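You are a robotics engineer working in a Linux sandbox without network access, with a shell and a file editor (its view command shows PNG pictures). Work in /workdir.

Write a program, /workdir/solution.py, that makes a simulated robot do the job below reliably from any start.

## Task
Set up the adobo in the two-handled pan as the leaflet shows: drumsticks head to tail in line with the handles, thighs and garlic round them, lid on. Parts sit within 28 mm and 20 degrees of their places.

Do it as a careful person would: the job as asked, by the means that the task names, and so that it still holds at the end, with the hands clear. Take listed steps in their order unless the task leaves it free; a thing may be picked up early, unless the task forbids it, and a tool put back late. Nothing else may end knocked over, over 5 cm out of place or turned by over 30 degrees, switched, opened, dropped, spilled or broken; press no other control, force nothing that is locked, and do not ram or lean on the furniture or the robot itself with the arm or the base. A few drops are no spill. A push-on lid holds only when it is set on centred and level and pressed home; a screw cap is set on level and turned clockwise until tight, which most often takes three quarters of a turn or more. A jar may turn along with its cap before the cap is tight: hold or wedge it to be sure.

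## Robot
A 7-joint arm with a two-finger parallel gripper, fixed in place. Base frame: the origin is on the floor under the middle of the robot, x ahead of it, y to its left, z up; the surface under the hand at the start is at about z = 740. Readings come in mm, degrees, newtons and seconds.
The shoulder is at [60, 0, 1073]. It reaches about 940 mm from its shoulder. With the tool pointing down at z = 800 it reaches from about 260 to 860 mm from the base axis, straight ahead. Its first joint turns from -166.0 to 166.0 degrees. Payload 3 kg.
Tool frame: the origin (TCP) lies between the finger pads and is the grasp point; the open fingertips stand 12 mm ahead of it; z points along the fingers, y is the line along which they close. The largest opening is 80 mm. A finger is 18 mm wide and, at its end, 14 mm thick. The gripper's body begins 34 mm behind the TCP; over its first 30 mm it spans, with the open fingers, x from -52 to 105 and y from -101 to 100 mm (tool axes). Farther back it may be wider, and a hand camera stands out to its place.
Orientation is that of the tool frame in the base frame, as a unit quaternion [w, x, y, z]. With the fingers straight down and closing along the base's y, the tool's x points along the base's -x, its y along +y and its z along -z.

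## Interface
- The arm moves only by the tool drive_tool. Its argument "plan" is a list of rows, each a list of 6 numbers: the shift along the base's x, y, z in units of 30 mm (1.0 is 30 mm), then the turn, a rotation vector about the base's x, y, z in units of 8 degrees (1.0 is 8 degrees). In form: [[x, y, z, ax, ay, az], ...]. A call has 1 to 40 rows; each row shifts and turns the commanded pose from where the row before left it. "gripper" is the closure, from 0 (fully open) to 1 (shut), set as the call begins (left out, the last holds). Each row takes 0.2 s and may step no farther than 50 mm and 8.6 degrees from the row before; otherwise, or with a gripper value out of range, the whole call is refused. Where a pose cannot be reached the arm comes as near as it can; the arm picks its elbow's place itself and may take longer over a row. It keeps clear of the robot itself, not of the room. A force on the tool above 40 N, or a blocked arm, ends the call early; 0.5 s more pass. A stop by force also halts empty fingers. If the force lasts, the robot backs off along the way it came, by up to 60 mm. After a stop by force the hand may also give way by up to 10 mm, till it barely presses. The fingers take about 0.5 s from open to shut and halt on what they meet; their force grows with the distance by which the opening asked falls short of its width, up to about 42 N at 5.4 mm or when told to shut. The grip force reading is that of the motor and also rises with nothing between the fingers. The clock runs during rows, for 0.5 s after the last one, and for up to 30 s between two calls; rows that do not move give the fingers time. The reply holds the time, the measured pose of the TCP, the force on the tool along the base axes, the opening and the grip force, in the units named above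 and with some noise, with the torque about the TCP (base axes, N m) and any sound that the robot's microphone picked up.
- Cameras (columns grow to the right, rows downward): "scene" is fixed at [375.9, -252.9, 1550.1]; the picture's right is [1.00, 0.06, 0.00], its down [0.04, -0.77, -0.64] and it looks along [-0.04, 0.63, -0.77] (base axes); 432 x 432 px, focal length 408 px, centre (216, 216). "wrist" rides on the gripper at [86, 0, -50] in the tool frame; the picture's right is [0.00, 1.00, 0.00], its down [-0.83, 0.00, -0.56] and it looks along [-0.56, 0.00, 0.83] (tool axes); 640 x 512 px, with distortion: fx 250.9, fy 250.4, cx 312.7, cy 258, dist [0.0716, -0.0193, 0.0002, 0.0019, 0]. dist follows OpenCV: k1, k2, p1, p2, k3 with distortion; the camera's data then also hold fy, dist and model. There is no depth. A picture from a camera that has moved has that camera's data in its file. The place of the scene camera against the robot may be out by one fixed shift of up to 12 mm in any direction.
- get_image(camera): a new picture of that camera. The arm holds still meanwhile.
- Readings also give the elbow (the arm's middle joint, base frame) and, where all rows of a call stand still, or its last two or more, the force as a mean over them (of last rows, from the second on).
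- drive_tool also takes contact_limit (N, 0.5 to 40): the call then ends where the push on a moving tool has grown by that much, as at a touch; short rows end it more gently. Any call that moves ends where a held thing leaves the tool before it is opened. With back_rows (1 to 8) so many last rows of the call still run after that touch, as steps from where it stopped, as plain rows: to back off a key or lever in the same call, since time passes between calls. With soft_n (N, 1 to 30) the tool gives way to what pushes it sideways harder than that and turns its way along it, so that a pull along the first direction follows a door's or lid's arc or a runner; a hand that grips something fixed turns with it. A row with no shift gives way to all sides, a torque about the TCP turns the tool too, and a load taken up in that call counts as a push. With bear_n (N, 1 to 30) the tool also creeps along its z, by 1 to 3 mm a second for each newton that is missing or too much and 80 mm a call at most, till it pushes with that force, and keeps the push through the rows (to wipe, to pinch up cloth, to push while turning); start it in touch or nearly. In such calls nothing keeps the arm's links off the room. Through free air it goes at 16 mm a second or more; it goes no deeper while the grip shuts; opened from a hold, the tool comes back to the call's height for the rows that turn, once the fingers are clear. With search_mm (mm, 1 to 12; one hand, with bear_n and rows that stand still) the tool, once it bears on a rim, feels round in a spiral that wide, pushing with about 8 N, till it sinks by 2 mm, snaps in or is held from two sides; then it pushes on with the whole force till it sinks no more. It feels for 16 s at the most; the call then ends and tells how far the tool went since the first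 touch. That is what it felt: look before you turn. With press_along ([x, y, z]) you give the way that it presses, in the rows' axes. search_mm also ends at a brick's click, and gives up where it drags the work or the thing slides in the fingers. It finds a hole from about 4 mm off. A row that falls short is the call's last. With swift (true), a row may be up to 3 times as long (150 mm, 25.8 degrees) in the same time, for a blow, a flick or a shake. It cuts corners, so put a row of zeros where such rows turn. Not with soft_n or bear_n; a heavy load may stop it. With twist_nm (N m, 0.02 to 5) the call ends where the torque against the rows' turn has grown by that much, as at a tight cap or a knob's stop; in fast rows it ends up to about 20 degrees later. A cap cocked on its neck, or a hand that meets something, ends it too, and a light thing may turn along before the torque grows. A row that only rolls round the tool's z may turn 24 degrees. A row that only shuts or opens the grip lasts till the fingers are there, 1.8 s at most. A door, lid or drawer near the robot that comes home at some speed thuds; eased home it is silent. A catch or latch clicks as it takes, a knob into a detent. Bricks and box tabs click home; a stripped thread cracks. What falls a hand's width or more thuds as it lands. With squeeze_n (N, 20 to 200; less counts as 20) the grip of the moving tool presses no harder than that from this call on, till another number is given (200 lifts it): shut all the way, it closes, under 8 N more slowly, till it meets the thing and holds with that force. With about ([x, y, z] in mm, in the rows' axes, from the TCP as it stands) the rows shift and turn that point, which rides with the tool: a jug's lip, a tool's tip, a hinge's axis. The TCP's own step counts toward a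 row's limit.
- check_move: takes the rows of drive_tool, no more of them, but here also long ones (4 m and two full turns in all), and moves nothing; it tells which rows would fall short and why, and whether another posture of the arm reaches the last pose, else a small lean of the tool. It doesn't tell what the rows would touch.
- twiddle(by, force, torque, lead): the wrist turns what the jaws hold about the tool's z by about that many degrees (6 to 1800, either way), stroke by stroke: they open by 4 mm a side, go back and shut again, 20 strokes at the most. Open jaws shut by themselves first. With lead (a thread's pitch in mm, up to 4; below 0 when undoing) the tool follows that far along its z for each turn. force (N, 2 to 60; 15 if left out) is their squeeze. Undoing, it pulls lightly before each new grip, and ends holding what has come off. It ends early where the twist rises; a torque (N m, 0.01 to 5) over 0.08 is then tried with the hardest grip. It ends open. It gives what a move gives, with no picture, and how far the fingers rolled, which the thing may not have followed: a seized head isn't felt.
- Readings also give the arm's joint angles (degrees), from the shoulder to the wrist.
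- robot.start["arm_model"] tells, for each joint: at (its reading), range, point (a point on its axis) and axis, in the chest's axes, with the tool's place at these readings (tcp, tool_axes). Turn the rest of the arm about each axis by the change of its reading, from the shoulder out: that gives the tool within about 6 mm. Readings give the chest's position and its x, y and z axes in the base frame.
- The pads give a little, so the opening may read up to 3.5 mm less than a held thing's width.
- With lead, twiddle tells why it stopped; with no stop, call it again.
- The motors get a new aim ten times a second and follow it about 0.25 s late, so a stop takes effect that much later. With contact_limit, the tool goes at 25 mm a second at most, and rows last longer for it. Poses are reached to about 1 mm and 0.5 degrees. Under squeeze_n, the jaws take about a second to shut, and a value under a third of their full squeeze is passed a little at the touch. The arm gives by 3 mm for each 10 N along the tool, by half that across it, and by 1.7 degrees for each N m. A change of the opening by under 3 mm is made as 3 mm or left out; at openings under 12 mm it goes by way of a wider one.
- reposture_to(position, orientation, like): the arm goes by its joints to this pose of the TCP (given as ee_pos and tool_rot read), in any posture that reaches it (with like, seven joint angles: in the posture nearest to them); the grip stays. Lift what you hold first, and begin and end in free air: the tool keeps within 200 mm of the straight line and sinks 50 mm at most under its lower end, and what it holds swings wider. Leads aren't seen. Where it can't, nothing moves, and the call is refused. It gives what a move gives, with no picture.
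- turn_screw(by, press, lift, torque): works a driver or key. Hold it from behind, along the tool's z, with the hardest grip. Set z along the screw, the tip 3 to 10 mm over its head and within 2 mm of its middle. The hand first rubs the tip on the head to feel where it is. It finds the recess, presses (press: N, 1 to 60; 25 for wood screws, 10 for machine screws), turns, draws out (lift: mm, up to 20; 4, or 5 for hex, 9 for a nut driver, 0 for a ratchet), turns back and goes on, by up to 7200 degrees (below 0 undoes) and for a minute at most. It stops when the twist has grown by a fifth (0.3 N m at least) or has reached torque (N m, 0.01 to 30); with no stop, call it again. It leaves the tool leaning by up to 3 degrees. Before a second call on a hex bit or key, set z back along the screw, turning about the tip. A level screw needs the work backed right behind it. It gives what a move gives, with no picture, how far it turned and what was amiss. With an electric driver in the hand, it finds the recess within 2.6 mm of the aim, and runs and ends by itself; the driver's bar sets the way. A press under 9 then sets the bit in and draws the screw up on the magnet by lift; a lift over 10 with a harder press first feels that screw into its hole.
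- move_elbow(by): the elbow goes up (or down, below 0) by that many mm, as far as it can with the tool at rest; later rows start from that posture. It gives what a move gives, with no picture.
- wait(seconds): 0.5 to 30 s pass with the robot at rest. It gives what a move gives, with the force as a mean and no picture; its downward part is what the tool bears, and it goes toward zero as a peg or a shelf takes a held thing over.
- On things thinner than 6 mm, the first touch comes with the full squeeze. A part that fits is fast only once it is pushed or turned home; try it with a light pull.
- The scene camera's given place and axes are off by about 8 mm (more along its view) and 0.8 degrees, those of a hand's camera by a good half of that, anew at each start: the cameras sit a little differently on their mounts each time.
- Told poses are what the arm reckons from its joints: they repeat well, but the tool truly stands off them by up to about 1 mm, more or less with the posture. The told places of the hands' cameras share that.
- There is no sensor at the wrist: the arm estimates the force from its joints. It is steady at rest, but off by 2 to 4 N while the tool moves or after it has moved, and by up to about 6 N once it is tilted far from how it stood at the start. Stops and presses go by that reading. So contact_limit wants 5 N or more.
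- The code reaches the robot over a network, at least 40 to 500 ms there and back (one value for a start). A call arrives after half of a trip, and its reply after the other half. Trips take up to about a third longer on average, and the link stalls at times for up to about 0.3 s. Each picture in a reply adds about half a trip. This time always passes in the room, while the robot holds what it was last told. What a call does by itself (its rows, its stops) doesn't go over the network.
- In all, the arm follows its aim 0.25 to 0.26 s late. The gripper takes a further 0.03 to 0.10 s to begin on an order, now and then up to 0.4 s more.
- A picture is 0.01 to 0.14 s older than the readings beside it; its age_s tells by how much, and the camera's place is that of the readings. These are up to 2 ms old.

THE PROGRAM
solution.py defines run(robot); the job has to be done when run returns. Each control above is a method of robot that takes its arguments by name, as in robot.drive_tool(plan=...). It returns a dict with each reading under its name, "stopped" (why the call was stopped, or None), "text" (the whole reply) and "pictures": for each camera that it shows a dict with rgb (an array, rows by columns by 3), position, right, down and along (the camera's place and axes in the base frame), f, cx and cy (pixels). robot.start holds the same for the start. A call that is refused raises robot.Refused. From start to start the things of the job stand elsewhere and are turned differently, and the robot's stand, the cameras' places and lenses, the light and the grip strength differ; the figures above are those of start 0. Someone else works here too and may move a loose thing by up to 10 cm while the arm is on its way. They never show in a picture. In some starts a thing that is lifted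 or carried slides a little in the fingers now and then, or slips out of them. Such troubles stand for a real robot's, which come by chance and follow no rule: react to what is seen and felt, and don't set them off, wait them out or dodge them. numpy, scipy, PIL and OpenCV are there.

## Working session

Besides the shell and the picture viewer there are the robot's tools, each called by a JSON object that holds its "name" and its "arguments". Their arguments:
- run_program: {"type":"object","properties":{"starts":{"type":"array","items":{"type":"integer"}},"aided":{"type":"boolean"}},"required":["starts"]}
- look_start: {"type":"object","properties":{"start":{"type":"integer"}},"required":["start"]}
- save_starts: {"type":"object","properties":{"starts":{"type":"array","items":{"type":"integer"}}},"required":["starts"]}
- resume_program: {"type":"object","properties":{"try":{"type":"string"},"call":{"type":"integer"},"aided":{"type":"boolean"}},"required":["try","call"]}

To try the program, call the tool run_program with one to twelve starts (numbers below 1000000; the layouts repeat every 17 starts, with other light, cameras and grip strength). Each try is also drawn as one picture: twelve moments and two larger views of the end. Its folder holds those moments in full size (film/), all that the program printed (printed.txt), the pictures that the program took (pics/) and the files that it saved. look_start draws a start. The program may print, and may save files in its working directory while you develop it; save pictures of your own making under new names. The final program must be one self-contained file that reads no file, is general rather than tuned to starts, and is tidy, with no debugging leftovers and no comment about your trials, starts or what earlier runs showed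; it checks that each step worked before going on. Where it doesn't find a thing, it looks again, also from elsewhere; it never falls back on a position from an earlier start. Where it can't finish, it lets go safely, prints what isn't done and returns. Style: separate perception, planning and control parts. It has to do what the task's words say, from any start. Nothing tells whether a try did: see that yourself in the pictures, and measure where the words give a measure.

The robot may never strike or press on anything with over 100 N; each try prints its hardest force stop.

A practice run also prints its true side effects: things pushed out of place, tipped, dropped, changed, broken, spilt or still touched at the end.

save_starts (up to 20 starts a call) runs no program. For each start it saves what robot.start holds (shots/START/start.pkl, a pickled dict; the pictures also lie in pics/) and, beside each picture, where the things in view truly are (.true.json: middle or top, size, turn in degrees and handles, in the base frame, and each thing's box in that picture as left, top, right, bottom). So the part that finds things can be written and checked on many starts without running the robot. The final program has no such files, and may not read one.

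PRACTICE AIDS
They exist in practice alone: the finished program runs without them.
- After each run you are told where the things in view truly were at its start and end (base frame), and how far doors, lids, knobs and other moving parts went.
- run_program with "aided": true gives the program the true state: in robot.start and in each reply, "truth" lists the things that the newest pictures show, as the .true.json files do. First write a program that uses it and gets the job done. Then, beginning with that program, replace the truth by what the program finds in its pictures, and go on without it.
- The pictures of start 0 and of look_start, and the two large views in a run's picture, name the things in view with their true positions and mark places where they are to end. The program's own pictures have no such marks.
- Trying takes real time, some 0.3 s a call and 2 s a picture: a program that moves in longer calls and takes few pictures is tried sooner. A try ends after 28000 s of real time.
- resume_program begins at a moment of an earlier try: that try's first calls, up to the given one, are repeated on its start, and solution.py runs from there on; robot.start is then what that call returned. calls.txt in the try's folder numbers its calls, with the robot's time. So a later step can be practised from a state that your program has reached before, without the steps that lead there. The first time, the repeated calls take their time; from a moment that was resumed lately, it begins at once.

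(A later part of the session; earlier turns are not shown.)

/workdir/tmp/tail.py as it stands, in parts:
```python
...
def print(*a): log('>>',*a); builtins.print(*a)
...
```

```bash
cd /workdir; sed -n 1,420p solution.py
```

```text
"""Lay out the adobo in the two-handled pan as the leaflet shows, then put the lid on.

Perception finds the pan, the tray, the lid and each piece of food in pictures of the wrist camera.
Planning picks the next piece, a grip and a release that keep the hand clear of everything seen.
Control carries these out with guarded moves. The job looks again after every move and goes on
from what it sees, so a piece that has slipped, tipped over or been moved is dealt with like any other.

Lengths are in mm, angles in degrees and forces in N, all in the robot's base frame unless noted.
"""
from collections import Counter
from dataclasses import dataclass, field, replace
from itertools import combinations, islice, permutations, product

import cv2
import numpy as np
from scipy import ndimage
from scipy.interpolate import PchipInterpolator
from scipy.optimize import least_squares
from scipy.signal import fftconvolve
from scipy.spatial import cKDTree
from scipy.spatial.transform import Rotation

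# ======================================================================================
# Tolerances, and the sizes of the cookware and the robot
# ======================================================================================

PLACE_TOLERANCE = 28.0
ANGLE_TOLERANCE = 20.0

TABLE_Z = 740.0
FLOOR_Z = TABLE_Z + 4.0             # the inside of the tray and of the pan
TRAY_RIM_Z = TABLE_Z + 14.0
RIM_Z = TABLE_Z + 71.0
TRAY_SIZE = (240.0, 340.0)
PAN_FLOOR_RADIUS = 127.0
PAN_INNER_RADIUS = 143.0            # at the rim
PAN_OUTER_RADIUS = 147.0
HANDLE_REACH = 182.0
HANDLE_Z = TABLE_Z + 50.0
LID_RADIUS = 150.0
LID_HEIGHT = 63.0
LID_FLANGE = 7.5                    # how far the lid's foot sinks into the pan
KNOB_RADIUS = 19.5
KNOB_TOP = LID_HEIGHT - 1.0         # of its upper edge over the lid's foot

SHOULDER = np.array([60.0, 0.0, 0.0])
SHOULDER_Z = 1073.0
WRIST_MIDDLE = 45.0                 # the hand's yaw against the arm in the middle of its range
CAMERA_IN_TOOL = np.array([86.0, 0.0, -50.0])
FULL_OPENING = 80.0


# ======================================================================================
# Geometry
# ======================================================================================

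UP = np.array([0.0, 0.0, 1.0])
FINGERS_DOWN = np.diag([-1.0, 1.0, -1.0])


def turn(axis, degrees):
    """Rotation matrix about the x, y or z axis."""
    return Rotation.from_euler(axis, degrees, degrees=True).as_matrix()


def from_rotvec(degrees):
    return Rotation.from_rotvec(degrees, degrees=True).as_matrix()


def to_rotvec(matrix):
    return Rotation.from_matrix(matrix).as_rotvec(degrees=True)


def wrap(degrees):
    return (degrees + 180.0) % 360.0 - 180.0


def heading(degrees):
    return np.array([np.cos(np.radians(degrees)), np.sin(np.radians(degrees)), 0.0])


def yaw_of(vector):
    return float(np.degrees(np.arctan2(vector[1], vector[0])))


def unit(vectors):
    return vectors / np.maximum(np.linalg.norm(vectors, axis=-1, keepdims=True), 1e-9)


def axes_round(z):
    """Right-handed axes with these unit vectors as their z; none of them may lie along the base's y."""
    x = unit(np.cross((0.0, 1.0, 0.001), z))
    return np.stack([x, np.cross(z, x), z], -1)


def at_height(point, z):
    return np.array([point[0], point[1], z], float)


def level_distance(a, b):
    return float(np.hypot(a[0] - b[0], a[1] - b[1]))


def azimuth(point):
    """Direction of a point as seen from the arm's first joint."""
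    return yaw_of(at_height(point, 0.0) - SHOULDER)


def hand_axes(yaw, pitch=0.0, roll=0.0):
    """Tool axes. At zero the fingers point down and the camera looks along +x; a positive pitch
    points the fingers away from the camera, and roll leans the hand along its closing line."""
    return turn("z", yaw) @ turn("y", -pitch) @ turn("x", roll) @ FINGERS_DOWN


@dataclass
class Pose:
    p: np.ndarray
    R: np.ndarray

    def __matmul__(self, other):
        return Pose(self.p + self.R @ other.p, self.R @ other.R)

    def inverse(self):
        return Pose(-self.R.T @ self.p, self.R.T)

    def apply(self, points):
        return np.asarray(points, float) @ self.R.T + self.p

    def shifted(self, by):
        return Pose(self.p + by, self.R)

    def raised_to(self, z):
        return Pose(at_height(self.p, z), self.R)


def wrist_twist(yaw, point):
    """How far the last joint is from the middle of its range with the hand at that yaw and place."""
    return wrap(yaw - azimuth(point) - WRIST_MIDDLE)


def hand_angles(pose):
    """Yaw, pitch and roll of a tool pose, with the yaw unwound to where the wrist can be."""
    yaw, pitch, roll = Rotation.from_matrix(pose.R @ FINGERS_DOWN).as_euler("ZYX", degrees=True)
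    return np.array([azimuth(pose.p) + WRIST_MIDDLE + wrist_twist(yaw, pose.p), -pitch, roll])


class Grid:
    """A square raster on a level plane."""

    def __init__(self, centre, half, cell):
        self.centre, self.cell = at_height(centre, 0.0), cell
        self.origin = np.array(centre[:2], float) - half
        self.size = int(2 * half / cell) + 1
        steps = np.arange(self.size) * cell
        self.x, self.y = np.meshgrid(self.origin[0] + steps, self.origin[1] + steps)

    def points(self, z):
        return np.stack(np.broadcast_arrays(self.x, self.y, z), -1)

    def index(self, points):
        """Row and column of the cells under the points, and whether they lie on the raster."""
        cells = np.rint((points[..., :2] - self.origin) / self.cell).astype(int)
        inside = ((cells >= 0) & (cells < self.size)).all(-1)
        cells = cells.clip(0, self.size - 1)
        return cells[..., 1], cells[..., 0], inside

    def lookup(self, layer, points, outside):
        row, column, inside = self.index(points)
        return np.where(inside, layer[row, column], outside)

    def top_of(self, points):
        """The highest of the points over each cell, -inf where there is none."""
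        row, column, inside = self.index(points)
        top = np.full(self.x.shape, -np.inf)
        np.maximum.at(top, (row[inside], column[inside]), points[inside][:, 2])
        return top

    def distance_to(self, point):
        return np.hypot(self.x - point[0], self.y - point[1])


def disc(radius):
    """Round footprint for filters; the radius is in cells."""
    steps = np.arange(-int(radius), int(radius) + 1)
    return (np.hypot(*np.meshgrid(steps, steps)) <= radius + 1e-6).astype(np.uint8)


def tray_outline(inset, spacing):
    """Points along the tray's four sides, `inset` from its edge, in its own frame, and the angles of their normals."""
    half = np.array(TRAY_SIZE) / 2 - inset
    sides = [(1j ** k * (half[k % 2] + 1j * along), 90.0 * k)
             for k in range(4) for along in np.arange(-half[1 - k % 2], half[1 - k % 2], spacing)]
    return tuple(map(np.array, zip(*sides)))


# ======================================================================================
# The food and its places on the leaflet
# ======================================================================================

class Shape:
    """A piece of food as a skin of points round its middle, lying as it does on the tray.

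    Each section is (place on the long axis, left, right, bottom, top at the left, top at the right),
    and `roundness` runs from 1 for an ellipse toward 0 for a box. `grip_skew` is the turn from x
    at which the pads lie flat on its sides. The long axis of a `standing` shape is upright."""

    def __init__(self, name, sections, roundness, grip_skew=0.0, standing=False):
        self.name, self.grip_skew, self.standing = name, grip_skew, standing
        table = np.array(sections, float)
        along = np.interp(np.linspace(0, len(table) - 1, 12 * len(table)), np.arange(len(table)), table[:, 0])
        left, right, bottom, top_left, top_right = PchipInterpolator(table[:, 0], table[:, 1:])(along).T[..., None]
        angle = np.linspace(0.0, 2 * np.pi, 120, endpoint=False)
        across, up = (0.5 + 0.5 * np.sign(v) * np.abs(v) ** roundness for v in (np.cos(angle), np.sin(angle)))
        top = top_left + (top_right - top_left) * across
        width, height = right - left, top - bottom
        skin = np.stack(np.broadcast_arrays(along[:, None], left + width * across, bottom + height * up), -1)
        normals = np.cross(np.roll(skin, -1, 1) - np.roll(skin, 1, 1), np.gradient(skin, axis=0))
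        order = [1, 2, 0] if standing else [0, 1, 2]
        self.skin = skin.reshape(-1, 3)[:, order]
        self.rest_height = np.ptp(self.skin[:, 2]) / 2
        self.skin[:, 2] -= self.skin[:, 2].min() + self.rest_height
        self.skin_normals = unit(normals).reshape(-1, 3)[:, order]
        self.points, self.normals = self._thinned(2.6)
        self.balance = np.average(skin.mean(1)[:, order], 0, (width * height).mean(1) * np.gradient(along))
        self.balance[2] -= self.rest_height
        self._tree = cKDTree(self.points)

    def _thinned(self, spacing):
        tree, wanted = cKDTree(self.skin), np.ones(len(self.skin), bool)
        for index in range(len(self.skin)):
            if wanted[index]:
                wanted[tree.query_ball_point(self.skin[index], spacing)] = False
                wanted[index] = True
        return self.skin[wanted], self.skin_normals[wanted]

    def depth(self, points):
        """How far points in the shape's own frame lie under its skin; negative outside."""
        distance, nearest = self._tree.query(points)
        return distance * np.sign(((self.points[nearest] - points) * self.normals[nearest]).sum(-1))

    def room(self, points):
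        """How far the nearest of such points is from the skin, up to 4 mm; negative inside."""
        close = points[(np.abs(points) < np.abs(self.points).max(0) + 4.0).all(1)]
        return -self.depth(close).max() if len(close) else 4.0


DRUMSTICK = Shape("drumstick", [  # the bone points along +x
    (-61, -3, 1, 15, 19, 19), (-58, -13, 11, 7, 33, 24), (-52, -18, 16, 2, 33, 31), (-42, -20, 20, 1, 36, 37),
    (-30, -23, 21, 0, 39, 37), (-18, -23, 21, 0, 38, 38), (-6, -20, 18, 1, 36, 35), (6, -15, 17, 2, 34, 32),
    (18, -11, 15, 2, 29, 29), (30, -9, 10, 2, 21, 27), (39, -9, 9, 2, 20, 21), (48, -13, 11, 0, 20, 23),
    (55, -10, 9, 2, 18, 20), (60, -2, 2, 8, 12, 12)], 0.88, grip_skew=-1.0)
THIGH = Shape("thigh", [  # the narrow end points along +x
    (-45, -9, -6, 12, 15, 15), (-42, -16, 1, 5, 21, 25), (-36, -18, 15, 1, 31, 19), (-26, -24, 26, 0, 35, 21),
    (-12, -26.5, 26.5, 0, 35, 24), (0, -26, 23, 0, 36, 25), (12, -26.5, 17.5, 0, 34, 23), (20, -25, 6, 1, 30, 29),
    (30, -22.5, 2.5, 1, 25, 26), (40, -15, -1, 3, 20, 19), (45, -9, -6, 9, 12, 12)], 0.78, grip_skew=-7.0)
GARLIC = Shape("garlic", [(z, -r, r, -r, r, r) for z, r in (  # the stem points along +z
    (0, 1), (0.5, 8), (4, 16), (9, 20), (15, 21.3), (21, 19), (26, 15), (30, 10), (33, 5), (36, 3.8), (40.5, 3.3),
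    (41, 0.5))], 1.0, standing=True)


@dataclass(eq=False)
class Piece:
    """A piece of food where it was seen."""
    shape: Shape
    pose: Pose
    match: float = 1.0

    @property
    def tilt(self):
        return float(np.degrees(np.arccos(np.clip(self.pose.R[2, 2], -1, 1))))

    @property
    def points(self):
        return self.pose.apply(self.shape.points)

    def settled(self, floor_z):
        """The piece made level if it lies on the floor right side up, as nearly as a scan can tell."""
        rest = floor_z + self.shape.rest_height
        if self.tilt > 17.0 or not -7.0 < self.pose.p[2] - rest < 3.0:
            return self
        return replace(self, pose=Pose(at_height(self.pose.p, rest), turn("z", yaw_of(self.pose.R[:, 0]))))

    def overlap(self, other):
        """Share of this piece's skin that lies on or within the other piece."""
        return float(np.mean(other.shape.depth(other.pose.inverse().apply(self.points)) > -1.0))


@dataclass(frozen=True)
class Slot:
    """A place on the leaflet, in the pan's frame: y runs along the handles. `aim` is where the piece
    is set down, a little off the place where that makes room for the fingers."""
    shape: Shape
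    place: tuple
    yaw: float
    aim: tuple

    def misfit(self, piece, pan):
        """How far a piece is off this place, as a share of what the task allows."""
        local = pan.inverse() @ piece.pose
        distance = np.linalg.norm(local.p - (*self.place, FLOOR_Z + self.shape.rest_height))
        angle = piece.tilt if self.shape.standing else np.linalg.norm(to_rotvec(local.R @ turn("z", -self.yaw)))
        return float(max(distance / PLACE_TOLERANCE, angle / ANGLE_TOLERANCE))


LEAFLET = (
    Slot(DRUMSTICK, (0, 0), -90.0, (0, 0)),
    Slot(DRUMSTICK, (-50, 0), 90.0, (-56, 0)),
    Slot(DRUMSTICK, (50, 0), 90.0, (56, 0)),
    Slot(THIGH, (0, 92), 0.0, (0, 93)),
    Slot(THIGH, (0, -92), 180.0, (0, -93)),
    Slot(GARLIC, (-100, 0), 0.0, (-103, 0)),
    Slot(GARLIC, (100, 0), 0.0, (103, 0)),
)


# ======================================================================================
# Perception: pictures, camera calibration and height maps
# ======================================================================================

def warmth(rgb):
    """Near 0 for white, grey and garlic, 0.2 or more for the seasoned chicken."""
    return (rgb[..., 0] - rgb[..., 2]) / (rgb.sum(-1) + 30.0)


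class View:
    """A wrist picture with its camera. `mount` corrects the camera's told place and axes."""

    def __init__(self, picture, tool, opening, mount):
        self.rgb = np.ascontiguousarray(picture["rgb"])
        self.tool, self.opening = tool, opening
        axes = np.column_stack([picture["right"], picture["down"], picture["along"]])
        self.told = Pose(np.array(picture["position"], float), Rotation.from_matrix(axes).as_matrix())
        self.K = np.array([[picture["f"], 0.0, picture["cx"]],
                           [0.0, picture.get("fy", picture["f"]), picture["cy"]], [0.0, 0.0, 1.0]])
        self.dist = np.array(picture.get("dist", np.zeros(5)), float)
        self.camera = self.corrected(mount)
        self.free = self._not_hidden_by_hand()

    def corrected(self, mount):
        return self.told @ Pose(mount[:3], from_rotvec(mount[3:]))

    def project(self, points):
        local = (points - self.camera.p) @ self.camera.R
        depth = np.maximum(local[..., 2], 1e-3)
        x, y = (local[..., 0] / depth).clip(-3, 3), (local[..., 1] / depth).clip(-3, 3)
        k1, k2, p1, p2, k3 = self.dist
        r2 = np.minimum(x * x + y * y, 3.0)
        gain = 1 + r2 * (k1 + r2 * (k2 + r2 * k3))
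        u = x * gain + 2 * p1 * x * y + p2 * (r2 + 2 * x * x)
        v = y * gain + 2 * p2 * x * y + p1 * (r2 + 2 * y * y)
        return np.stack([self.K[0, 0] * u + self.K[0, 2], self.K[1, 1] * v + self.K[1, 2]], -1)

    def sample(self, points, image=None):
        """The picture's values at a 2-D array of points, and which of them the camera sees."""
        pixels = self.project(points).astype(np.float32)
        values = cv2.remap(self.rgb if image is None else image, pixels, None, cv2.INTER_LINEAR,
                           borderMode=cv2.BORDER_REPLICATE)
        return values, cv2.remap(self.free, pixels, None, cv2.INTER_NEAREST) > 0

    def _not_hidden_by_hand(self):
        free = np.ones(self.rgb.shape[:2], np.uint8)
        free[-36:] = 0
        for side in (-1, 1):
            corners = [(x, side * (self.opening / 2 + y), z) for x in (-13, 13)
                       for y, z in ((-4, 13), (18, 13), (30, -22), (-4, -34), (30, -34))]
            outline = cv2.convexHull(self.project(self.tool.apply(corners)).astype(np.int32))
            cv2.fillConvexPoly(free, outline, 0)
        return free


def _features(view, grid):
    """Keypoints of the view laid flat on the table: level places, sight lines and descriptors."""
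    flat, seen = view.sample(grid.points(FLOOR_Z + 15))
    mask = cv2.erode(seen.astype(np.uint8), disc(8))
    sift = cv2.SIFT_create(1500, contrastThreshold=0.02)
    keypoints, descriptors = sift.detectAndCompute(cv2.cvtColor(flat, cv2.COLOR_RGB2GRAY), mask)
    if len(keypoints) < 2:
        return None
    places = (np.array([k.pt for k in keypoints]) - 0.25) * grid.cell + grid.origin
    rays = np.column_stack([places, np.full(len(places), FLOOR_Z + 15)]) - view.camera.p
    return places, rays @ view.camera.R / np.linalg.norm(rays, axis=1)[:, None], descriptors


def calibrate_mount(views, centre):
    """How the wrist camera sits on its mount (shift and turn), from points seen in several views.
    Gives None if the views do not agree on enough points."""
    grid = Grid(centre, 400.0, 1.0)
    features = [_features(view, grid) for view in views]
    matches = []
    for i, j in combinations(range(len(views)), 2):
        if features[i] is None or features[j] is None:
            continue
        if np.linalg.norm(views[i].told.p - views[j].told.p) < 40:
            continue
        (places_i, rays_i, marks_i), (places_j, rays_j, marks_j) = features[i], features[j]
        for best, second in cv2.BFMatcher().knnMatch(marks_i, marks_j, 2):
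            a, b = best.queryIdx, best.trainIdx
            if best.distance < 0.75 * second.distance and level_distance(places_i[a], places_j[b]) < 60:
                matches.append((i, j, rays_i[a], rays_j[b]))
    if len(matches) < 100:
        return None
    first, second, rays_first, rays_second = (np.array(column) for column in zip(*matches))

    def misses(mount):
        cameras = [view.corrected(mount) for view in views]
        places, axes = np.array([c.p for c in cameras]), np.array([c.R for c in cameras])
        normal = np.cross(np.einsum("nij,nj->ni", axes[first], rays_first),
                          np.einsum("nij,nj->ni", axes[second], rays_second))
        return ((places[second] - places[first]) * normal).sum(1) / np.linalg.norm(normal, axis=1)

    mount = np.zeros(6)
    for scale in (5.0, 1.0):
        mount = least_squares(lambda m: np.r_[misses(m) / 0.7, m[:3] / 4.0, m[3:] / 0.5], mount,
                              loss="cauchy", f_scale=scale, bounds=([-15] * 3 + [-2] * 3, [15] * 3 + [2] * 3)).x
    return mount if np.median(np.abs(misses(mount))) < 1.0 else None


def _stereo_points(left, right, centre, half):
    """Points on the surfaces that two views both show, within `half` of the centre, and which of
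    them have a warm colour."""
```

{"name": "run_program", "arguments": {"starts": [89,90,91,92,93,94,95,96,97,98,99,100]}}

```text
start 89: the program ran to its end; ended at 565 s after 210 calls; force stops 0; side effects: none; picture: runs/021_start89/film.png
truly, at the start (base frame, mm): two handled pan middle [275.0, 429.0, 775.0], turned -41.0 degrees; seasoned chicken drumstick middle [384.0, 152.0, 763.0], turned -45.0 degrees; seasoned chicken drumstick middle [437.0, 204.0, 763.0], turned -45.0 degrees; seasoned chicken drumstick middle [489.0, 256.0, 763.0], turned -45.0 degrees; seasoned chicken thigh middle [534.0, 315.0, 761.0], turned 45.0 degrees; whole garlic head middle [439.0, 60.0, 765.0], turned 71.0 degrees; seasoned chicken thigh middle [598.0, 251.0, 761.0], turned 45.0 degrees; whole garlic head middle [553.0, 133.0, 765.0], turned -40.0 degrees; knobbed pan lid middle [-2.0, 699.0, 771.0], turned -92.0 degrees; white enamel tray middle [495.0, 212.0, 747.0], turned -45.0 degrees
truly, at the end (base frame, mm): two handled pan middle [275.0, 429.0, 775.0], turned -41.0 degrees; seasoned chicken drumstick middle [273.0, 430.0, 763.0], turned -130.0 degrees; seasoned chicken drumstick middle [230.0, 468.0, 763.0], turned 50.0 degrees; seasoned chicken drumstick middle [323.0, 388.0, 763.0], turned 49.0 degrees; seasoned chicken thigh middle [334.0, 495.0, 761.0], turned -41.0 degrees; whole garlic head middle [199.0, 497.0, 764.0], turned 151.0 degrees; seasoned chicken thigh middle [219.0, 362.0, 761.0], turned 137.0 degrees; whole garlic head middle [357.0, 358.0, 764.0], turned -36.0 degrees; knobbed pan lid middle [276.0, 429.0, 835.0], turned -124.0 degrees; adobo leaflet middle [458.0, 720.0, 873.0], turned -41.0 degrees
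The adobo is laid out and the lid is on.

start 90: the program ran to its end; ended at 533 s after 210 calls; force stops 0; side effects: none; picture: runs/021_start90/film.png
truly, at the start (base frame, mm): two handled pan middle [320.0, 527.0, 775.0], turned 139.0 degrees; seasoned chicken drumstick middle [431.0, 251.0, 763.0], turned -52.0 degrees; seasoned chicken drumstick middle [489.0, 297.0, 763.0], turned -52.0 degrees; seasoned chicken drumstick middle [547.0, 342.0, 763.0], turned -52.0 degrees; seasoned chicken thigh middle [599.0, 395.0, 761.0], turned 38.0 degrees; whole garlic head middle [506.0, 173.0, 764.0], turned -52.0 degrees; seasoned chicken thigh middle [654.0, 324.0, 761.0], turned 38.0 degrees; whole garlic head middle [576.0, 229.0, 764.0], turned -52.0 degrees; knobbed pan lid middle [28.0, 798.0, 771.0], turned -178.0 degrees; white enamel tray middle [548.0, 298.0, 747.0], turned -52.0 degrees
truly, at the end (base frame, mm): two handled pan middle [320.0, 527.0, 775.0], turned 139.0 degrees; seasoned chicken drumstick middle [318.0, 528.0, 763.0], turned -132.0 degrees; seasoned chicken drumstick middle [279.0, 563.0, 763.0], turned 50.0 degrees; seasoned chicken drumstick middle [363.0, 488.0, 763.0], turned 50.0 degrees; seasoned chicken thigh middle [380.0, 595.0, 761.0], turned -41.0 degrees; whole garlic head middle [243.0, 595.0, 764.0], turned -33.0 degrees; seasoned chicken thigh middle [262.0, 459.0, 761.0], turned 137.0 degrees; whole garlic head middle [397.0, 460.0, 764.0], turned -33.0 degrees; knobbed pan lid middle [320.0, 527.0, 835.0], turned 154.0 degrees
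The adobo is laid out and the lid is on.

start 91: the program ran to its end; ended at 550 s after 210 calls; force stops 0; side effects: none; picture: runs/021_start91/film.png
truly, at the start (base frame, mm): two handled pan middle [286.0, 431.0, 775.0], turned -42.0 degrees; seasoned chicken drumstick middle [395.0, 163.0, 763.0], turned -47.0 degrees; seasoned chicken drumstick middle [449.0, 213.0, 763.0], turned -47.0 degrees; seasoned chicken drumstick middle [504.0, 263.0, 763.0], turned -47.0 degrees; seasoned chicken thigh middle [551.0, 319.0, 761.0], turned 43.0 degrees; whole garlic head middle [478.0, 70.0, 764.0], turned -121.0 degrees; seasoned chicken thigh middle [612.0, 253.0, 761.0], turned 43.0 degrees; whole garlic head middle [542.0, 152.0, 764.0], turned -47.0 degrees; knobbed pan lid middle [4.0, 691.0, 771.0], turned -121.0 degrees
truly, at the end (base frame, mm): two handled pan middle [286.0, 431.0, 775.0], turned -42.0 degrees; seasoned chicken drumstick middle [283.0, 431.0, 763.0], turned -133.0 degrees; seasoned chicken drumstick middle [248.0, 467.0, 763.0], turned 50.0 degrees; seasoned chicken drumstick middle [332.0, 394.0, 763.0], turned 48.0 degrees; seasoned chicken thigh middle [347.0, 496.0, 761.0], turned -42.0 degrees; whole garlic head middle [361.0, 363.0, 764.0], turned 47.0 degrees; seasoned chicken thigh middle [225.0, 365.0, 761.0], turned 138.0 degrees; whole garlic head middle [209.0, 500.0, 764.0], turned -29.0 degrees; knobbed pan lid middle [286.0, 433.0, 835.0], turned -153.0 degrees; adobo leaflet middle [487.0, 721.0, 873.0], turned -50.0 degrees
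The adobo is laid out and the lid is on.

start 92: the program ran to its end; ended at 527 s after 210 calls; force stops 0; side effects: none; picture: runs/021_start92/film.png
truly, at the start (base frame, mm): two handled pan middle [389.0, 526.0, 775.0], turned -46.0 degrees; seasoned chicken drumstick middle [513.0, 247.0, 763.0], turned -40.0 degrees; seasoned chicken drumstick middle [561.0, 304.0, 763.0], turned -40.0 degrees; seasoned chicken drumstick middle [608.0, 361.0, 763.0], turned -40.0 degrees; seasoned chicken thigh middle [648.0, 422.0, 761.0], turned 50.0 degrees; whole garlic head middle [579.0, 167.0, 764.0], turned 160.0 degrees; seasoned chicken thigh middle [717.0, 365.0, 761.0], turned 50.0 degrees; whole garlic head middle [660.0, 255.0, 764.0], turned -40.0 degrees; knobbed pan lid middle [98.0, 808.0, 771.0], turned -136.0 degrees; white enamel tray middle [618.0, 317.0, 747.0], turned -40.0 degrees
truly, at the end (base frame, mm): two handled pan middle [389.0, 526.0, 775.0], turned -46.0 degrees; seasoned chicken drumstick middle [387.0, 525.0, 763.0], turned -135.0 degrees; seasoned chicken drumstick middle [351.0, 566.0, 763.0], turned 46.0 degrees; seasoned chicken drumstick middle [433.0, 482.0, 763.0], turned 45.0 degrees; seasoned chicken thigh middle [452.0, 586.0, 761.0], turned -51.0 degrees; whole garlic head middle [318.0, 600.0, 764.0], turned -141.0 degrees; seasoned chicken thigh middle [325.0, 464.0, 761.0], turned 135.0 degrees; whole garlic head middle [463.0, 454.0, 764.0], turned 92.0 degrees; knobbed pan lid middle [389.0, 525.0, 835.0], turned -165.0 degrees
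The adobo is laid out and the lid is on.

start 93: the program ran to its end; ended at 519 s after 209 calls; force stops 0; side effects: none; picture: runs/021_start93/film.png
truly, at the start (base frame, mm): two handled pan middle [360.0, 421.0, 775.0], turned -44.0 degrees; seasoned chicken drumstick middle [469.0, 149.0, 763.0], turned -44.0 degrees; seasoned chicken drumstick middle [521.0, 202.0, 763.0], turned -44.0 degrees; seasoned chicken drumstick middle [572.0, 255.0, 763.0], turned -44.0 degrees; seasoned chicken thigh middle [616.0, 314.0, 761.0], turned 46.0 degrees; whole garlic head middle [568.0, 84.0, 764.0], turned -82.0 degrees; seasoned chicken thigh middle [681.0, 252.0, 761.0], turned 46.0 degrees; whole garlic head middle [617.0, 147.0, 764.0], turned -44.0 degrees; knobbed pan lid middle [73.0, 664.0, 771.0], turned -164.0 degrees
truly, at the end (base frame, mm): two handled pan middle [361.0, 421.0, 775.0], turned -44.0 degrees; seasoned chicken drumstick middle [361.0, 422.0, 763.0], turned -133.0 degrees; seasoned chicken drumstick middle [319.0, 463.0, 763.0], turned 46.0 degrees; seasoned chicken drumstick middle [403.0, 382.0, 763.0], turned 48.0 degrees; seasoned chicken thigh middle [421.0, 486.0, 761.0], turned -43.0 degrees; whole garlic head middle [288.0, 490.0, 764.0], turned 54.0 degrees; seasoned chicken thigh middle [303.0, 355.0, 761.0], turned 135.0 degrees; whole garlic head middle [437.0, 350.0, 764.0], turned 77.0 degrees; knobbed pan lid middle [362.0, 422.0, 835.0], turned 162.0 degrees
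The adobo is laid out and the lid is on.

start 94: the program ran to its end; ended at 550 s after 210 calls; force stops 0; side effects: none; picture: runs/021_start94/film.png
truly, at the start (base frame, mm): two handled pan middle [315.0, 547.0, 775.0], turned -49.0 degrees; seasoned chicken drumstick middle [401.0, 243.0, 763.0], turned -43.0 degrees; seasoned chicken drumstick middle [452.0, 297.0, 763.0], turned -43.0 degrees; seasoned chicken drumstick middle [503.0, 351.0, 763.0], turned -43.0 degrees; seasoned chicken thigh middle [546.0, 410.0, 761.0], turned 47.0 degrees; whole garlic head middle [506.0, 193.0, 764.0], turned -15.0 degrees; seasoned chicken thigh middle [611.0, 348.0, 761.0], turned 47.0 degrees; whole garlic head middle [549.0, 242.0, 764.0], turned -43.0 degrees; knobbed pan lid middle [84.0, 816.0, 771.0], turned 135.0 degrees
truly, at the end (base frame, mm): two handled pan middle [315.0, 547.0, 775.0], turned -49.0 degrees; seasoned chicken drumstick middle [314.0, 547.0, 763.0], turned -137.0 degrees; seasoned chicken drumstick middle [276.0, 590.0, 763.0], turned 42.0 degrees; seasoned chicken drumstick middle [354.0, 502.0, 763.0], turned 43.0 degrees; seasoned chicken thigh middle [383.0, 605.0, 761.0], turned -50.0 degrees; whole garlic head middle [246.0, 625.0, 764.0], turned -3.0 degrees; seasoned chicken thigh middle [247.0, 488.0, 761.0], turned 131.0 degrees; whole garlic head middle [383.0, 470.0, 764.0], turned -17.0 degrees; knobbed pan lid middle [316.0, 548.0, 835.0], turned 112.0 degrees
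The adobo is laid out and the lid is on.

start 95: the program ran to its end; ended at 494 s after 210 calls; force stops 0; side effects: none; picture: runs/021_start95/film.png
truly, at the start (base frame, mm): two handled pan middle [348.0, 600.0, 775.0], turned -46.0 degrees; seasoned chicken drumstick middle [446.0, 307.0, 763.0], turned -50.0 degrees; seasoned chicken drumstick middle [502.0, 354.0, 763.0], turned -50.0 degrees; seasoned chicken drumstick middle [559.0, 402.0, 763.0], turned -50.0 degrees; seasoned chicken thigh middle [609.0, 456.0, 761.0], turned 40.0 degrees; whole garlic head middle [523.0, 199.0, 764.0], turned 37.0 degrees; seasoned chicken thigh middle [667.0, 387.0, 761.0], turned 40.0 degrees; whole garlic head middle [592.0, 289.0, 764.0], turned -50.0 degrees; knobbed pan lid middle [82.0, 822.0, 771.0], turned -37.0 degrees; white enamel tray middle [561.0, 357.0, 747.0], turned -50.0 degrees
truly, at the end (base frame, mm): two handled pan middle [348.0, 600.0, 775.0], turned -46.0 degrees; seasoned chicken drumstick middle [344.0, 600.0, 763.0], turned -137.0 degrees; seasoned chicken drumstick middle [311.0, 641.0, 763.0], turned 44.0 degrees; seasoned chicken drumstick middle [390.0, 560.0, 763.0], turned 44.0 degrees; seasoned chicken thigh middle [413.0, 662.0, 761.0], turned -48.0 degrees; whole garlic head middle [420.0, 525.0, 764.0], turned 50.0 degrees; seasoned chicken thigh middle [282.0, 536.0, 761.0], turned 131.0 degrees; whole garlic head middle [278.0, 674.0, 764.0], turned -36.0 degrees; knobbed pan lid middle [348.0, 600.0, 835.0], turned -61.0 degrees
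The adobo is laid out and the lid is on.

start 96: the program ran to its end; ended at 470 s after 210 calls; force stops 0; side effects: none; picture: runs/021_start96/film.png
truly, at the start (base frame, mm): two handled pan middle [506.0, 193.0, 775.0], turned -92.0 degrees; seasoned chicken drumstick middle [385.0, -75.0, 763.0], turned -94.0 degrees; seasoned chicken drumstick middle [459.0, -79.0, 763.0], turned -94.0 degrees; seasoned chicken drumstick middle [533.0, -84.0, 763.0], turned -94.0 degrees; seasoned chicken thigh middle [606.0, -79.0, 761.0], turned -4.0 degrees; whole garlic head middle [389.0, -183.0, 764.0], turned -94.0 degrees; seasoned chicken thigh middle [601.0, -169.0, 761.0], turned -4.0 degrees; whole garlic head middle [504.0, -192.0, 764.0], turned -123.0 degrees; knobbed pan lid middle [479.0, 594.0, 771.0], turned -144.0 degrees
truly, at the end (base frame, mm): two handled pan middle [506.0, 193.0, 775.0], turned -92.0 degrees; seasoned chicken drumstick middle [504.0, 193.0, 763.0], turned 178.0 degrees; seasoned chicken drumstick middle [508.0, 253.0, 763.0], turned -1.0 degrees; seasoned chicken drumstick middle [505.0, 135.0, 763.0], turned -3.0 degrees; seasoned chicken thigh middle [591.0, 191.0, 761.0], turned -92.0 degrees; whole garlic head middle [511.0, 298.0, 764.0], turned -65.0 degrees; seasoned chicken thigh middle [417.0, 197.0, 761.0], turned 87.0 degrees; whole garlic head middle [502.0, 91.0, 764.0], turned -111.0 degrees; knobbed pan lid middle [506.0, 194.0, 835.0], turned -176.0 degrees; adobo leaflet middle [853.0, 154.0, 873.0], turned -84.0 degrees
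Looking again: the fingers did not close on the drumstick.
The adobo is laid out and the lid is on.

start 97: the program ran to its end; ended at 604 s after 230 calls; force stops 0; side effects: none; picture: runs/021_start97/film.png
truly, at the start (base frame, mm): two handled pan middle [325.0, 410.0, 775.0], turned -40.0 degrees; seasoned chicken drumstick middle [421.0, 133.0, 763.0], turned -45.0 degrees; seasoned chicken drumstick middle [481.0, 189.0, 763.0], turned 131.0 degrees; seasoned chicken drumstick middle [526.0, 237.0, 763.0], turned -45.0 degrees; seasoned chicken thigh middle [572.0, 295.0, 761.0], turned 45.0 degrees; whole garlic head middle [490.0, 27.0, 764.0], turned 32.0 degrees; seasoned chicken thigh middle [635.0, 231.0, 761.0], turned 45.0 degrees; whole garlic head middle [569.0, 127.0, 764.0], turned -45.0 degrees; knobbed pan lid middle [33.0, 673.0, 771.0], turned -73.0 degrees
truly, at the end (base frame, mm): two handled pan middle [325.0, 410.0, 775.0], turned -40.0 degrees; seasoned chicken drumstick middle [327.0, 412.0, 763.0], turned -130.0 degrees; seasoned chicken drumstick middle [287.0, 448.0, 763.0], turned 51.0 degrees; seasoned chicken drumstick middle [371.0, 373.0, 763.0], turned 50.0 degrees; seasoned chicken thigh middle [386.0, 483.0, 761.0], turned -39.0 degrees; whole garlic head middle [404.0, 344.0, 764.0], turned 97.0 degrees; seasoned chicken thigh middle [274.0, 344.0, 761.0], turned 139.0 degrees; whole garlic head middle [247.0, 477.0, 764.0], turned 80.0 degrees; knobbed pan lid middle [325.0, 409.0, 835.0], turned -108.0 degrees; adobo leaflet middle [617.0, 597.0, 873.0], turned -36.0 degrees
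The adobo is laid out and the lid is on.

start 98: the program ran to its end; ended at 546 s after 210 calls; force stops 0; side effects: none; picture: runs/021_start98/film.png
truly, at the start (base frame, mm): two handled pan middle [608.0, 100.0, 775.0], turned -93.0 degrees; seasoned chicken drumstick middle [488.0, -194.0, 763.0], turned -89.0 degrees; seasoned chicken drumstick middle [562.0, -192.0, 763.0], turned -89.0 degrees; seasoned chicken drumstick middle [636.0, -190.0, 763.0], turned -89.0 degrees; seasoned chicken thigh middle [709.0, -179.0, 761.0], turned 1.0 degrees; whole garlic head middle [502.0, -301.0, 764.0], turned -89.0 degrees; seasoned chicken thigh middle [711.0, -269.0, 761.0], turned 1.0 degrees; whole garlic head middle [612.0, -295.0, 764.0], turned 85.0 degrees; knobbed pan lid middle [580.0, 498.0, 771.0], turned -117.0 degrees
truly, at the end (base frame, mm): two handled pan middle [608.0, 100.0, 775.0], turned -93.0 degrees; seasoned chicken drumstick middle [607.0, 102.0, 763.0], turned 178.0 degrees; seasoned chicken drumstick middle [614.0, 155.0, 763.0], turned -1.0 degrees; seasoned chicken drumstick middle [606.0, 44.0, 763.0], turned -1.0 degrees; seasoned chicken thigh middle [698.0, 94.0, 761.0], turned -93.0 degrees; whole garlic head middle [614.0, 204.0, 764.0], turned -63.0 degrees; seasoned chicken thigh middle [520.0, 105.0, 761.0], turned 86.0 degrees; whole garlic head middle [603.0, -1.0, 764.0], turned 112.0 degrees; knobbed pan lid middle [609.0, 100.0, 835.0], turned -150.0 degrees
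The adobo is laid out and the lid is on.

start 99: the program ran to its end; ended at 520 s after 237 calls; force stops 0; side effects: none; picture: runs/021_start99/film.png
truly, at the start (base frame, mm): two handled pan middle [404.0, 473.0, 775.0], turned -42.0 degrees; seasoned chicken drumstick middle [482.0, 189.0, 763.0], turned -46.0 degrees; seasoned chicken drumstick middle [535.0, 240.0, 763.0], turned -46.0 degrees; seasoned chicken drumstick middle [588.0, 292.0, 763.0], turned -46.0 degrees; seasoned chicken thigh middle [633.0, 350.0, 761.0], turned 44.0 degrees; whole garlic head middle [582.0, 101.0, 764.0], turned -142.0 degrees; seasoned chicken thigh middle [697.0, 286.0, 761.0], turned 44.0 degrees; whole garlic head middle [623.0, 155.0, 764.0], turned -158.0 degrees; knobbed pan lid middle [174.0, 739.0, 771.0], turned -135.0 degrees; white enamel tray middle [594.0, 248.0, 747.0], turned -46.0 degrees
truly, at the end (base frame, mm): two handled pan middle [402.0, 471.0, 775.0], turned -42.0 degrees; seasoned chicken drumstick middle [403.0, 470.0, 763.0], turned -132.0 degrees; seasoned chicken drumstick middle [359.0, 511.0, 763.0], turned 50.0 degrees; seasoned chicken drumstick middle [445.0, 431.0, 763.0], turned 49.0 degrees; seasoned chicken thigh middle [460.0, 535.0, 761.0], turned -43.0 degrees; whole garlic head middle [324.0, 541.0, 764.0], turned -156.0 degrees; seasoned chicken thigh middle [345.0, 404.0, 761.0], turned 141.0 degrees; whole garlic head middle [481.0, 401.0, 764.0], turned -173.0 degrees; knobbed pan lid middle [401.0, 470.0, 835.0], turned -164.0 degrees
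Looking again: the fingers did not close on the knob.
The adobo is laid out and the lid is on.

start 100: the program ran to its end; ended at 471 s after 209 calls; force stops 0; side effects: none; picture: runs/021_start100/film.png
truly, at the start (base frame, mm): two handled pan middle [300.0, 546.0, 775.0], turned -43.0 degrees; seasoned chicken drumstick middle [418.0, 240.0, 763.0], turned -42.0 degrees; seasoned chicken drumstick middle [468.0, 294.0, 763.0], turned -42.0 degrees; seasoned chicken drumstick middle [518.0, 349.0, 763.0], turned -42.0 degrees; seasoned chicken thigh middle [560.0, 409.0, 761.0], turned 48.0 degrees; whole garlic head middle [539.0, 213.0, 764.0], turned 46.0 degrees; seasoned chicken thigh middle [627.0, 348.0, 761.0], turned 48.0 degrees; whole garlic head middle [586.0, 259.0, 764.0], turned 24.0 degrees; knobbed pan lid middle [13.0, 809.0, 771.0], turned -8.0 degrees; white enamel tray middle [526.0, 305.0, 747.0], turned -42.0 degrees
truly, at the end (base frame, mm): two handled pan middle [300.0, 546.0, 775.0], turned -43.0 degrees; seasoned chicken drumstick middle [298.0, 545.0, 763.0], turned -133.0 degrees; seasoned chicken drumstick middle [260.0, 584.0, 763.0], turned 48.0 degrees; seasoned chicken drumstick middle [346.0, 504.0, 763.0], turned 48.0 degrees; seasoned chicken thigh middle [362.0, 612.0, 761.0], turned -43.0 degrees; whole garlic head middle [224.0, 616.0, 764.0], turned 63.0 degrees; seasoned chicken thigh middle [236.0, 478.0, 761.0], turned 136.0 degrees; whole garlic head middle [378.0, 472.0, 764.0], turned 56.0 degrees; knobbed pan lid middle [301.0, 546.0, 835.0], turned -35.0 degrees
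The adobo is laid out and the lid is on.
```

```bash
cd /workdir; cat > tmp/ev021.py <<'EOF'
import numpy as np
from itertools import permutations
R = {
89: ((275,429,-41), [(273,430,763,-130),(230,468,763,50),(323,388,763,49)], [(334,495,761,-41),(219,362,761,137)], [(199,497,764),(357,358,764)], (276,429,835)),
90: ((320,527,139), [(318,528,763,-132),(279,563,763,50),(363,488,763,50)], [(380,595,761,-41),(262,459,761,137)], [(243,595,764),(397,460,764)], (320,527,835)),
91: ((286,431,-42), [(283,431,763,-133),(248,467,763,50),(332,394,763,48)], [(347,496,761,-42),(225,365,761,138)], [(361,363,764),(209,500,764)], (286,433,835)),
92: ((389,526,-46), [(387,525,763,-135),(351,566,763,46),(433,482,763,45)], [(452,586,761,-51),(325,464,761,135)], [(318,600,764),(463,454,764)], (389,525,835)),
93: ((361,421,-44), [(361,422,763,-133),(319,463,763,46),(403,382,763,48)], [(421,486,761,-43),(303,355,761,135)], [(288,490,764),(437,350,764)], (362,422,835)),
94: ((315,547,-49), [(314,547,763,-137),(276,590,763,42),(354,502,763,43)], [(383,605,761,-50),(247,488,761,131)], [(246,625,764),(383,470,764)], (316,548,835)),
95: ((348,600,-46), [(344,600,763,-137),(311,641,763,44),(390,560,763,44)], [(413,662,761,-48),(282,536,761,131)], [(420,525,764),(278,674,764)], (348,600,835)),
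96: ((506,193,-92), [(504,193,763,178),(508,253,763,-1),(505,135,763,-3)], [(591,191,761,-92),(417,197,761,87)], [(511,298,764),(502,91,764)], (506,194,835)),
97: ((325,410,-40), [(327,412,763,-130),(287,448,763,51),(371,373,763,50)], [(386,483,761,-39),(274,344,761,139)], [(404,344,764),(247,477,764)], (325,409,835)),
98: ((608,100,-93), [(607,102,763,178),(614,155,763,-1),(606,44,763,-1)], [(698,94,761,-93),(520,105,761,86)], [(614,204,764),(603,-1,764)], (609,100,835)),
99: ((402,471,-42), [(403,470,763,-132),(359,511,763,50),(445,431,763,49)], [(460,535,761,-43),(345,404,761,141)], [(324,541,764),(481,401,764)], (401,470,835)),
100:((300,546,-43), [(298,545,763,-133),(260,584,763,48),(346,504,763,48)], [(362,612,761,-43),(236,478,761,136)], [(224,616,764),(378,472,764)], (301,546,835)),
}
wrap=lambda a:(a+180)%360-180
def ev(pan,dr,th,ga,lid,yaw):
    c,s=np.cos(np.radians(yaw)),np.sin(np.radians(yaw))
    loc=lambda p:(c*(p[0]-pan[0])+s*(p[1]-pan[1]),-s*(p[0]-pan[0])+c*(p[1]-pan[1]))
    D=A=0
    for items,slots in ((dr,[(0,0,-90),(-50,0,90),(50,0,90)]),(th,[(0,92,0),(0,-92,180)]),(ga,[(-100,0,None),(100,0,None)])):
        best=None
        for pm in permutations(slots):
            d=[np.hypot(*np.subtract(loc(p),q[:2])) for p,q in zip(items,pm)]
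            a=[abs(wrap(p[3]-yaw-q[2])) if q[2] is not None else 0 for p,q in zip(items,pm)]
            if best is None or max(d)<best[0]: best=(max(d),max(a))
        D,A=max(D,best[0]),max(A,best[1])
    return D,A,np.hypot(lid[0]-pan[0],lid[1]-pan[1]),lid[2]
for k,(pan,*rest) in R.items():
    print(k, 'as-yaw: %.1f mm %.0f deg lid %.1f z%d'%ev(pan,*rest,pan[2]), '| pan+180: %.1f mm %.0f deg lid %.1f z%d'%ev(pan,*rest,pan[2]+180))
EOF
python3 tmp/ev021.py; for d in runs/021_start*; do echo "== $d: $(cat $d/printed.txt | tr '\n' '|') calls $(wc -l < $d/calls.txt)"; done
```

```text
89 as-yaw: 13.1 mm 2 deg lid 1.0 z835 | pan+180: 13.1 mm 180 deg lid 1.0 z835
90 as-yaw: 8.1 mm 179 deg lid 0.0 z835 | pan+180: 8.1 mm 2 deg lid 0.0 z835
91 as-yaw: 9.5 mm 2 deg lid 2.0 z835 | pan+180: 9.5 mm 180 deg lid 2.0 z835
92 as-yaw: 12.3 mm 5 deg lid 1.0 z835 | pan+180: 12.3 mm 179 deg lid 1.0 z835
93 as-yaw: 9.4 mm 2 deg lid 1.4 z835 | pan+180: 9.4 mm 180 deg lid 1.4 z835
94 as-yaw: 9.5 mm 2 deg lid 1.4 z835 | pan+180: 9.5 mm 179 deg lid 1.4 z835
95 as-yaw: 8.3 mm 3 deg lid 0.0 z835 | pan+180: 8.3 mm 180 deg lid 0.0 z835
96 as-yaw: 10.0 mm 1 deg lid 1.0 z835 | pan+180: 10.0 mm 180 deg lid 1.0 z835
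97 as-yaw: 9.3 mm 1 deg lid 1.0 z835 | pan+180: 9.3 mm 180 deg lid 1.0 z835
98 as-yaw: 6.1 mm 2 deg lid 1.0 z835 | pan+180: 6.1 mm 179 deg lid 1.0 z835
99 as-yaw: 8.8 mm 3 deg lid 1.4 z835 | pan+180: 8.8 mm 180 deg lid 1.4 z835
100 as-yaw: 12.3 mm 1 deg lid 1.0 z835 | pan+180: 12.3 mm 180 deg lid 1.0 z835
== runs/021_start100: The adobo is laid out and the lid is on.| calls 209
== runs/021_start89: The adobo is laid out and the lid is on.| calls 210
== runs/021_start90: The adobo is laid out and the lid is on.| calls 210
== runs/021_start91: The adobo is laid out and the lid is on.| calls 210
== runs/021_start92: The adobo is laid out and the lid is on.| calls 210
== runs/021_start93: The adobo is laid out and the lid is on.| calls 209
== runs/021_start94: The adobo is laid out and the lid is on.| calls 210
== runs/021_start95: The adobo is laid out and the lid is on.| calls 210
== runs/021_start96: Looking again: the fingers did not close on the drumstick.|The adobo is laid out and the lid is on.| calls 210
== runs/021_start97: The adobo is laid out and the lid is on.| calls 230
== runs/021_start98: The adobo is laid out and the lid is on.| calls 210
== runs/021_start99: Looking again: the fingers did not close on the knob.|The adobo is laid out and the lid is on.| calls 237
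```

View /workdir/runs/021_start90/film.png

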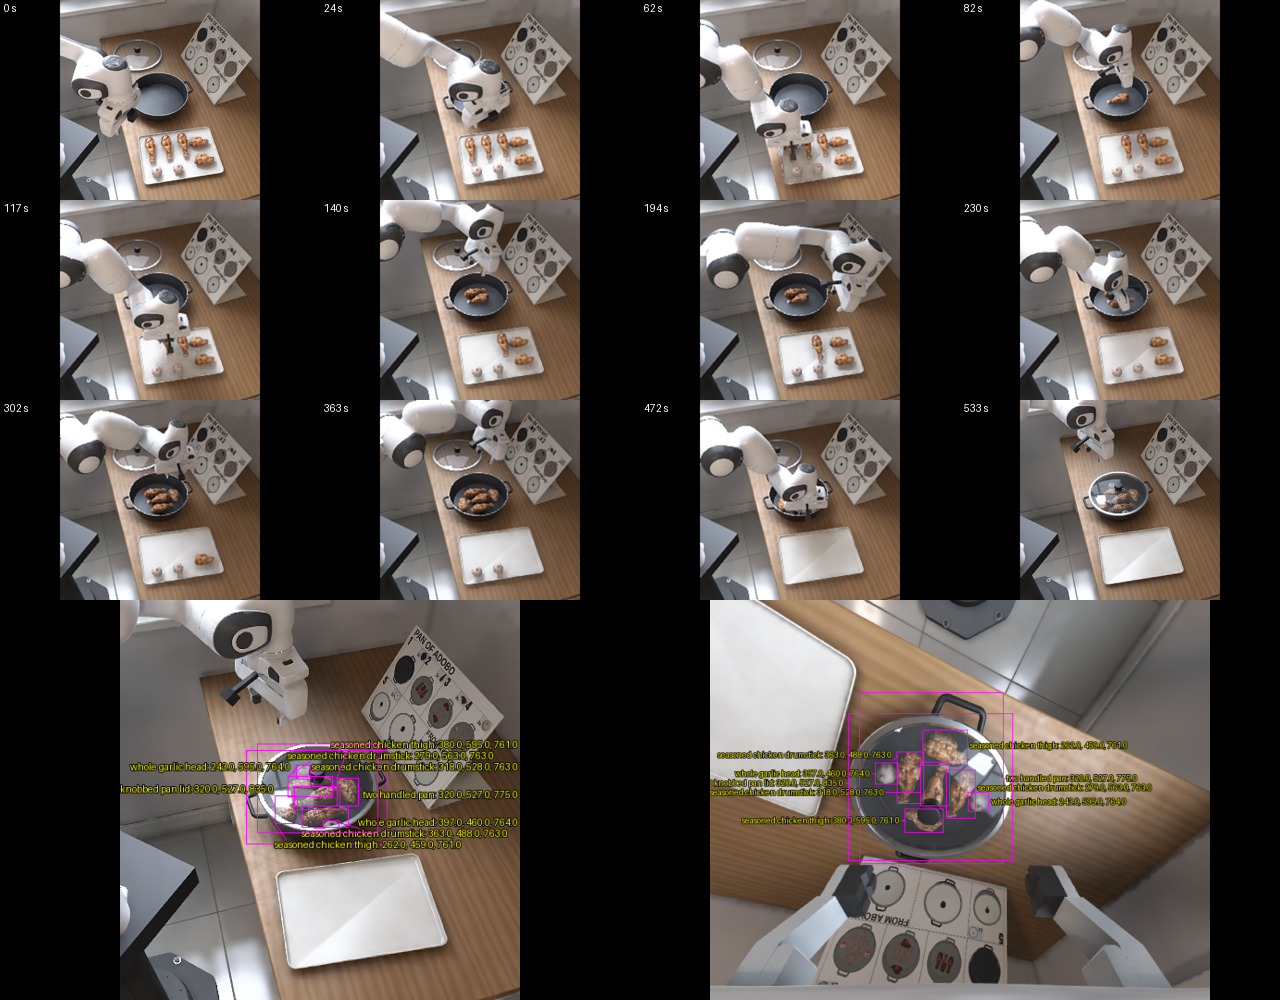

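```bash
cd /workdir; head -c 1500 runs/021_start96/calls.txt; echo ...; cut -c1-170 runs/021_start96/calls.txt | sed -n 18,110p
```

```text
1 2.6 s drive_tool
2 2.6 s get_image
3 5.8 s drive_tool
4 5.9 s get_image
5 8.9 s drive_tool
6 9.0 s get_image
7 15.0 s drive_tool
8 15.1 s get_image
9 17.9 s drive_tool
10 18.0 s get_image
11 22.6 s drive_tool
12 22.7 s get_image
13 25.9 s drive_tool
14 26.0 s get_image
15 27.7 s drive_tool
16 27.8 s get_image
17 29.4 s drive_tool
18 29.5 s get_image
19 46.1 s drive_tool
20 47.3 s drive_tool
21 47.4 s get_image
22 48.7 s drive_tool
23 52.1 s drive_tool
24 55.7 s drive_tool
25 57.2 s drive_tool
26 58.8 s drive_tool
27 60.3 s drive_tool
28 63.7 s drive_tool
29 63.8 s get_image
30 67.1 s drive_tool
31 70.5 s drive_tool
32 71.5 s drive_tool
33 73.0 s drive_tool
34 75.0 s drive_tool
35 77.4 s drive_tool
36 77.5 s get_image
37 79.1 s drive_tool
38 79.2 s get_image
39 80.9 s drive_tool
40 81.0 s get_image
41 91.3 s drive_tool
42 92.5 s drive_tool
43 92.5 s get_image
44 93.9 s drive_tool
45 97.2 s drive_tool
46 100.7 s drive_tool
47 102.1 s drive_tool
48 103.7 s drive_tool
49 105.3 s drive_tool
50 108.9 s drive_tool
51 109.0 s get_image
52 111.9 s drive_tool
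53 115.5 s drive_tool
54 116.5 s drive_tool
55 118.0 s drive_tool
56 119.8 s drive_tool
57 125.6 s drive_tool
58 125.9 s get_image
59 127.5 s drive_tool
60 127.6 s get_image
61 129.2 s drive_tool
62 129.3 s get_image
63 146.2 s drive_tool
64 147.4 s drive_tool
65 147.5 s get_image
66 148.8 s drive_tool
67 152.2 s drive_tool
68 155.8 s drive_tool
69 157.5 s drive_tool
70 158.5 s drive_tool
71 159.7 s drive_tool
72 161.7 s drive_t...
18 29.5 s get_image
19 46.1 s drive_tool
20 47.3 s drive_tool
21 47.4 s get_image
22 48.7 s drive_tool
23 52.1 s drive_tool
24 55.7 s drive_tool
25 57.2 s drive_tool
26 58.8 s drive_tool
27 60.3 s drive_tool
28 63.7 s drive_tool
29 63.8 s get_image
30 67.1 s drive_tool
31 70.5 s drive_tool
32 71.5 s drive_tool
33 73.0 s drive_tool
34 75.0 s drive_tool
35 77.4 s drive_tool
36 77.5 s get_image
37 79.1 s drive_tool
38 79.2 s get_image
39 80.9 s drive_tool
40 81.0 s get_image
41 91.3 s drive_tool
42 92.5 s drive_tool
43 92.5 s get_image
44 93.9 s drive_tool
45 97.2 s drive_tool
46 100.7 s drive_tool
47 102.1 s drive_tool
48 103.7 s drive_tool
49 105.3 s drive_tool
50 108.9 s drive_tool
51 109.0 s get_image
52 111.9 s drive_tool
53 115.5 s drive_tool
54 116.5 s drive_tool
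55 118.0 s drive_tool
56 119.8 s drive_tool
57 125.6 s drive_tool
58 125.9 s get_image
59 127.5 s drive_tool
60 127.6 s get_image
61 129.2 s drive_tool
62 129.3 s get_image
63 146.2 s drive_tool
64 147.4 s drive_tool
65 147.5 s get_image
66 148.8 s drive_tool
67 152.2 s drive_tool
68 155.8 s drive_tool
69 157.5 s drive_tool
70 158.5 s drive_tool
71 159.7 s drive_tool
72 161.7 s drive_tool
73 166.5 s drive_tool
74 166.6 s get_image
75 168.2 s drive_tool
76 168.3 s get_image
77 169.9 s drive_tool
78 170.0 s get_image
79 179.9 s drive_tool
80 181.0 s drive_tool
81 181.1 s get_image
82 182.4 s drive_tool
83 185.8 s drive_tool
84 189.4 s drive_tool
85 191.0 s drive_tool
86 192.6 s drive_tool
87 194.2 s drive_tool
88 196.9 s drive_tool
89 197.0 s get_image
90 199.6 s drive_tool
91 203.1 s drive_tool
92 204.1 s drive_tool
93 205.7 s drive_tool
94 207.5 s drive_tool
95 209.9 s drive_tool
96 209.9 s get_image
97 211.6 s drive_tool
98 211.6 s get_image
99 213.3 s drive_tool
100 213.4 s get_image
101 231.6 s drive_tool
102 232.8 s drive_tool
103 232.9 s get_image
104 234.3 s drive_tool
105 237.9 s drive_tool
106 241.3 s drive_tool
107 242.8 s drive_tool
108 244.4 s drive_tool
109 246.0 s drive_tool
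110 249.4 s drive_tool
```

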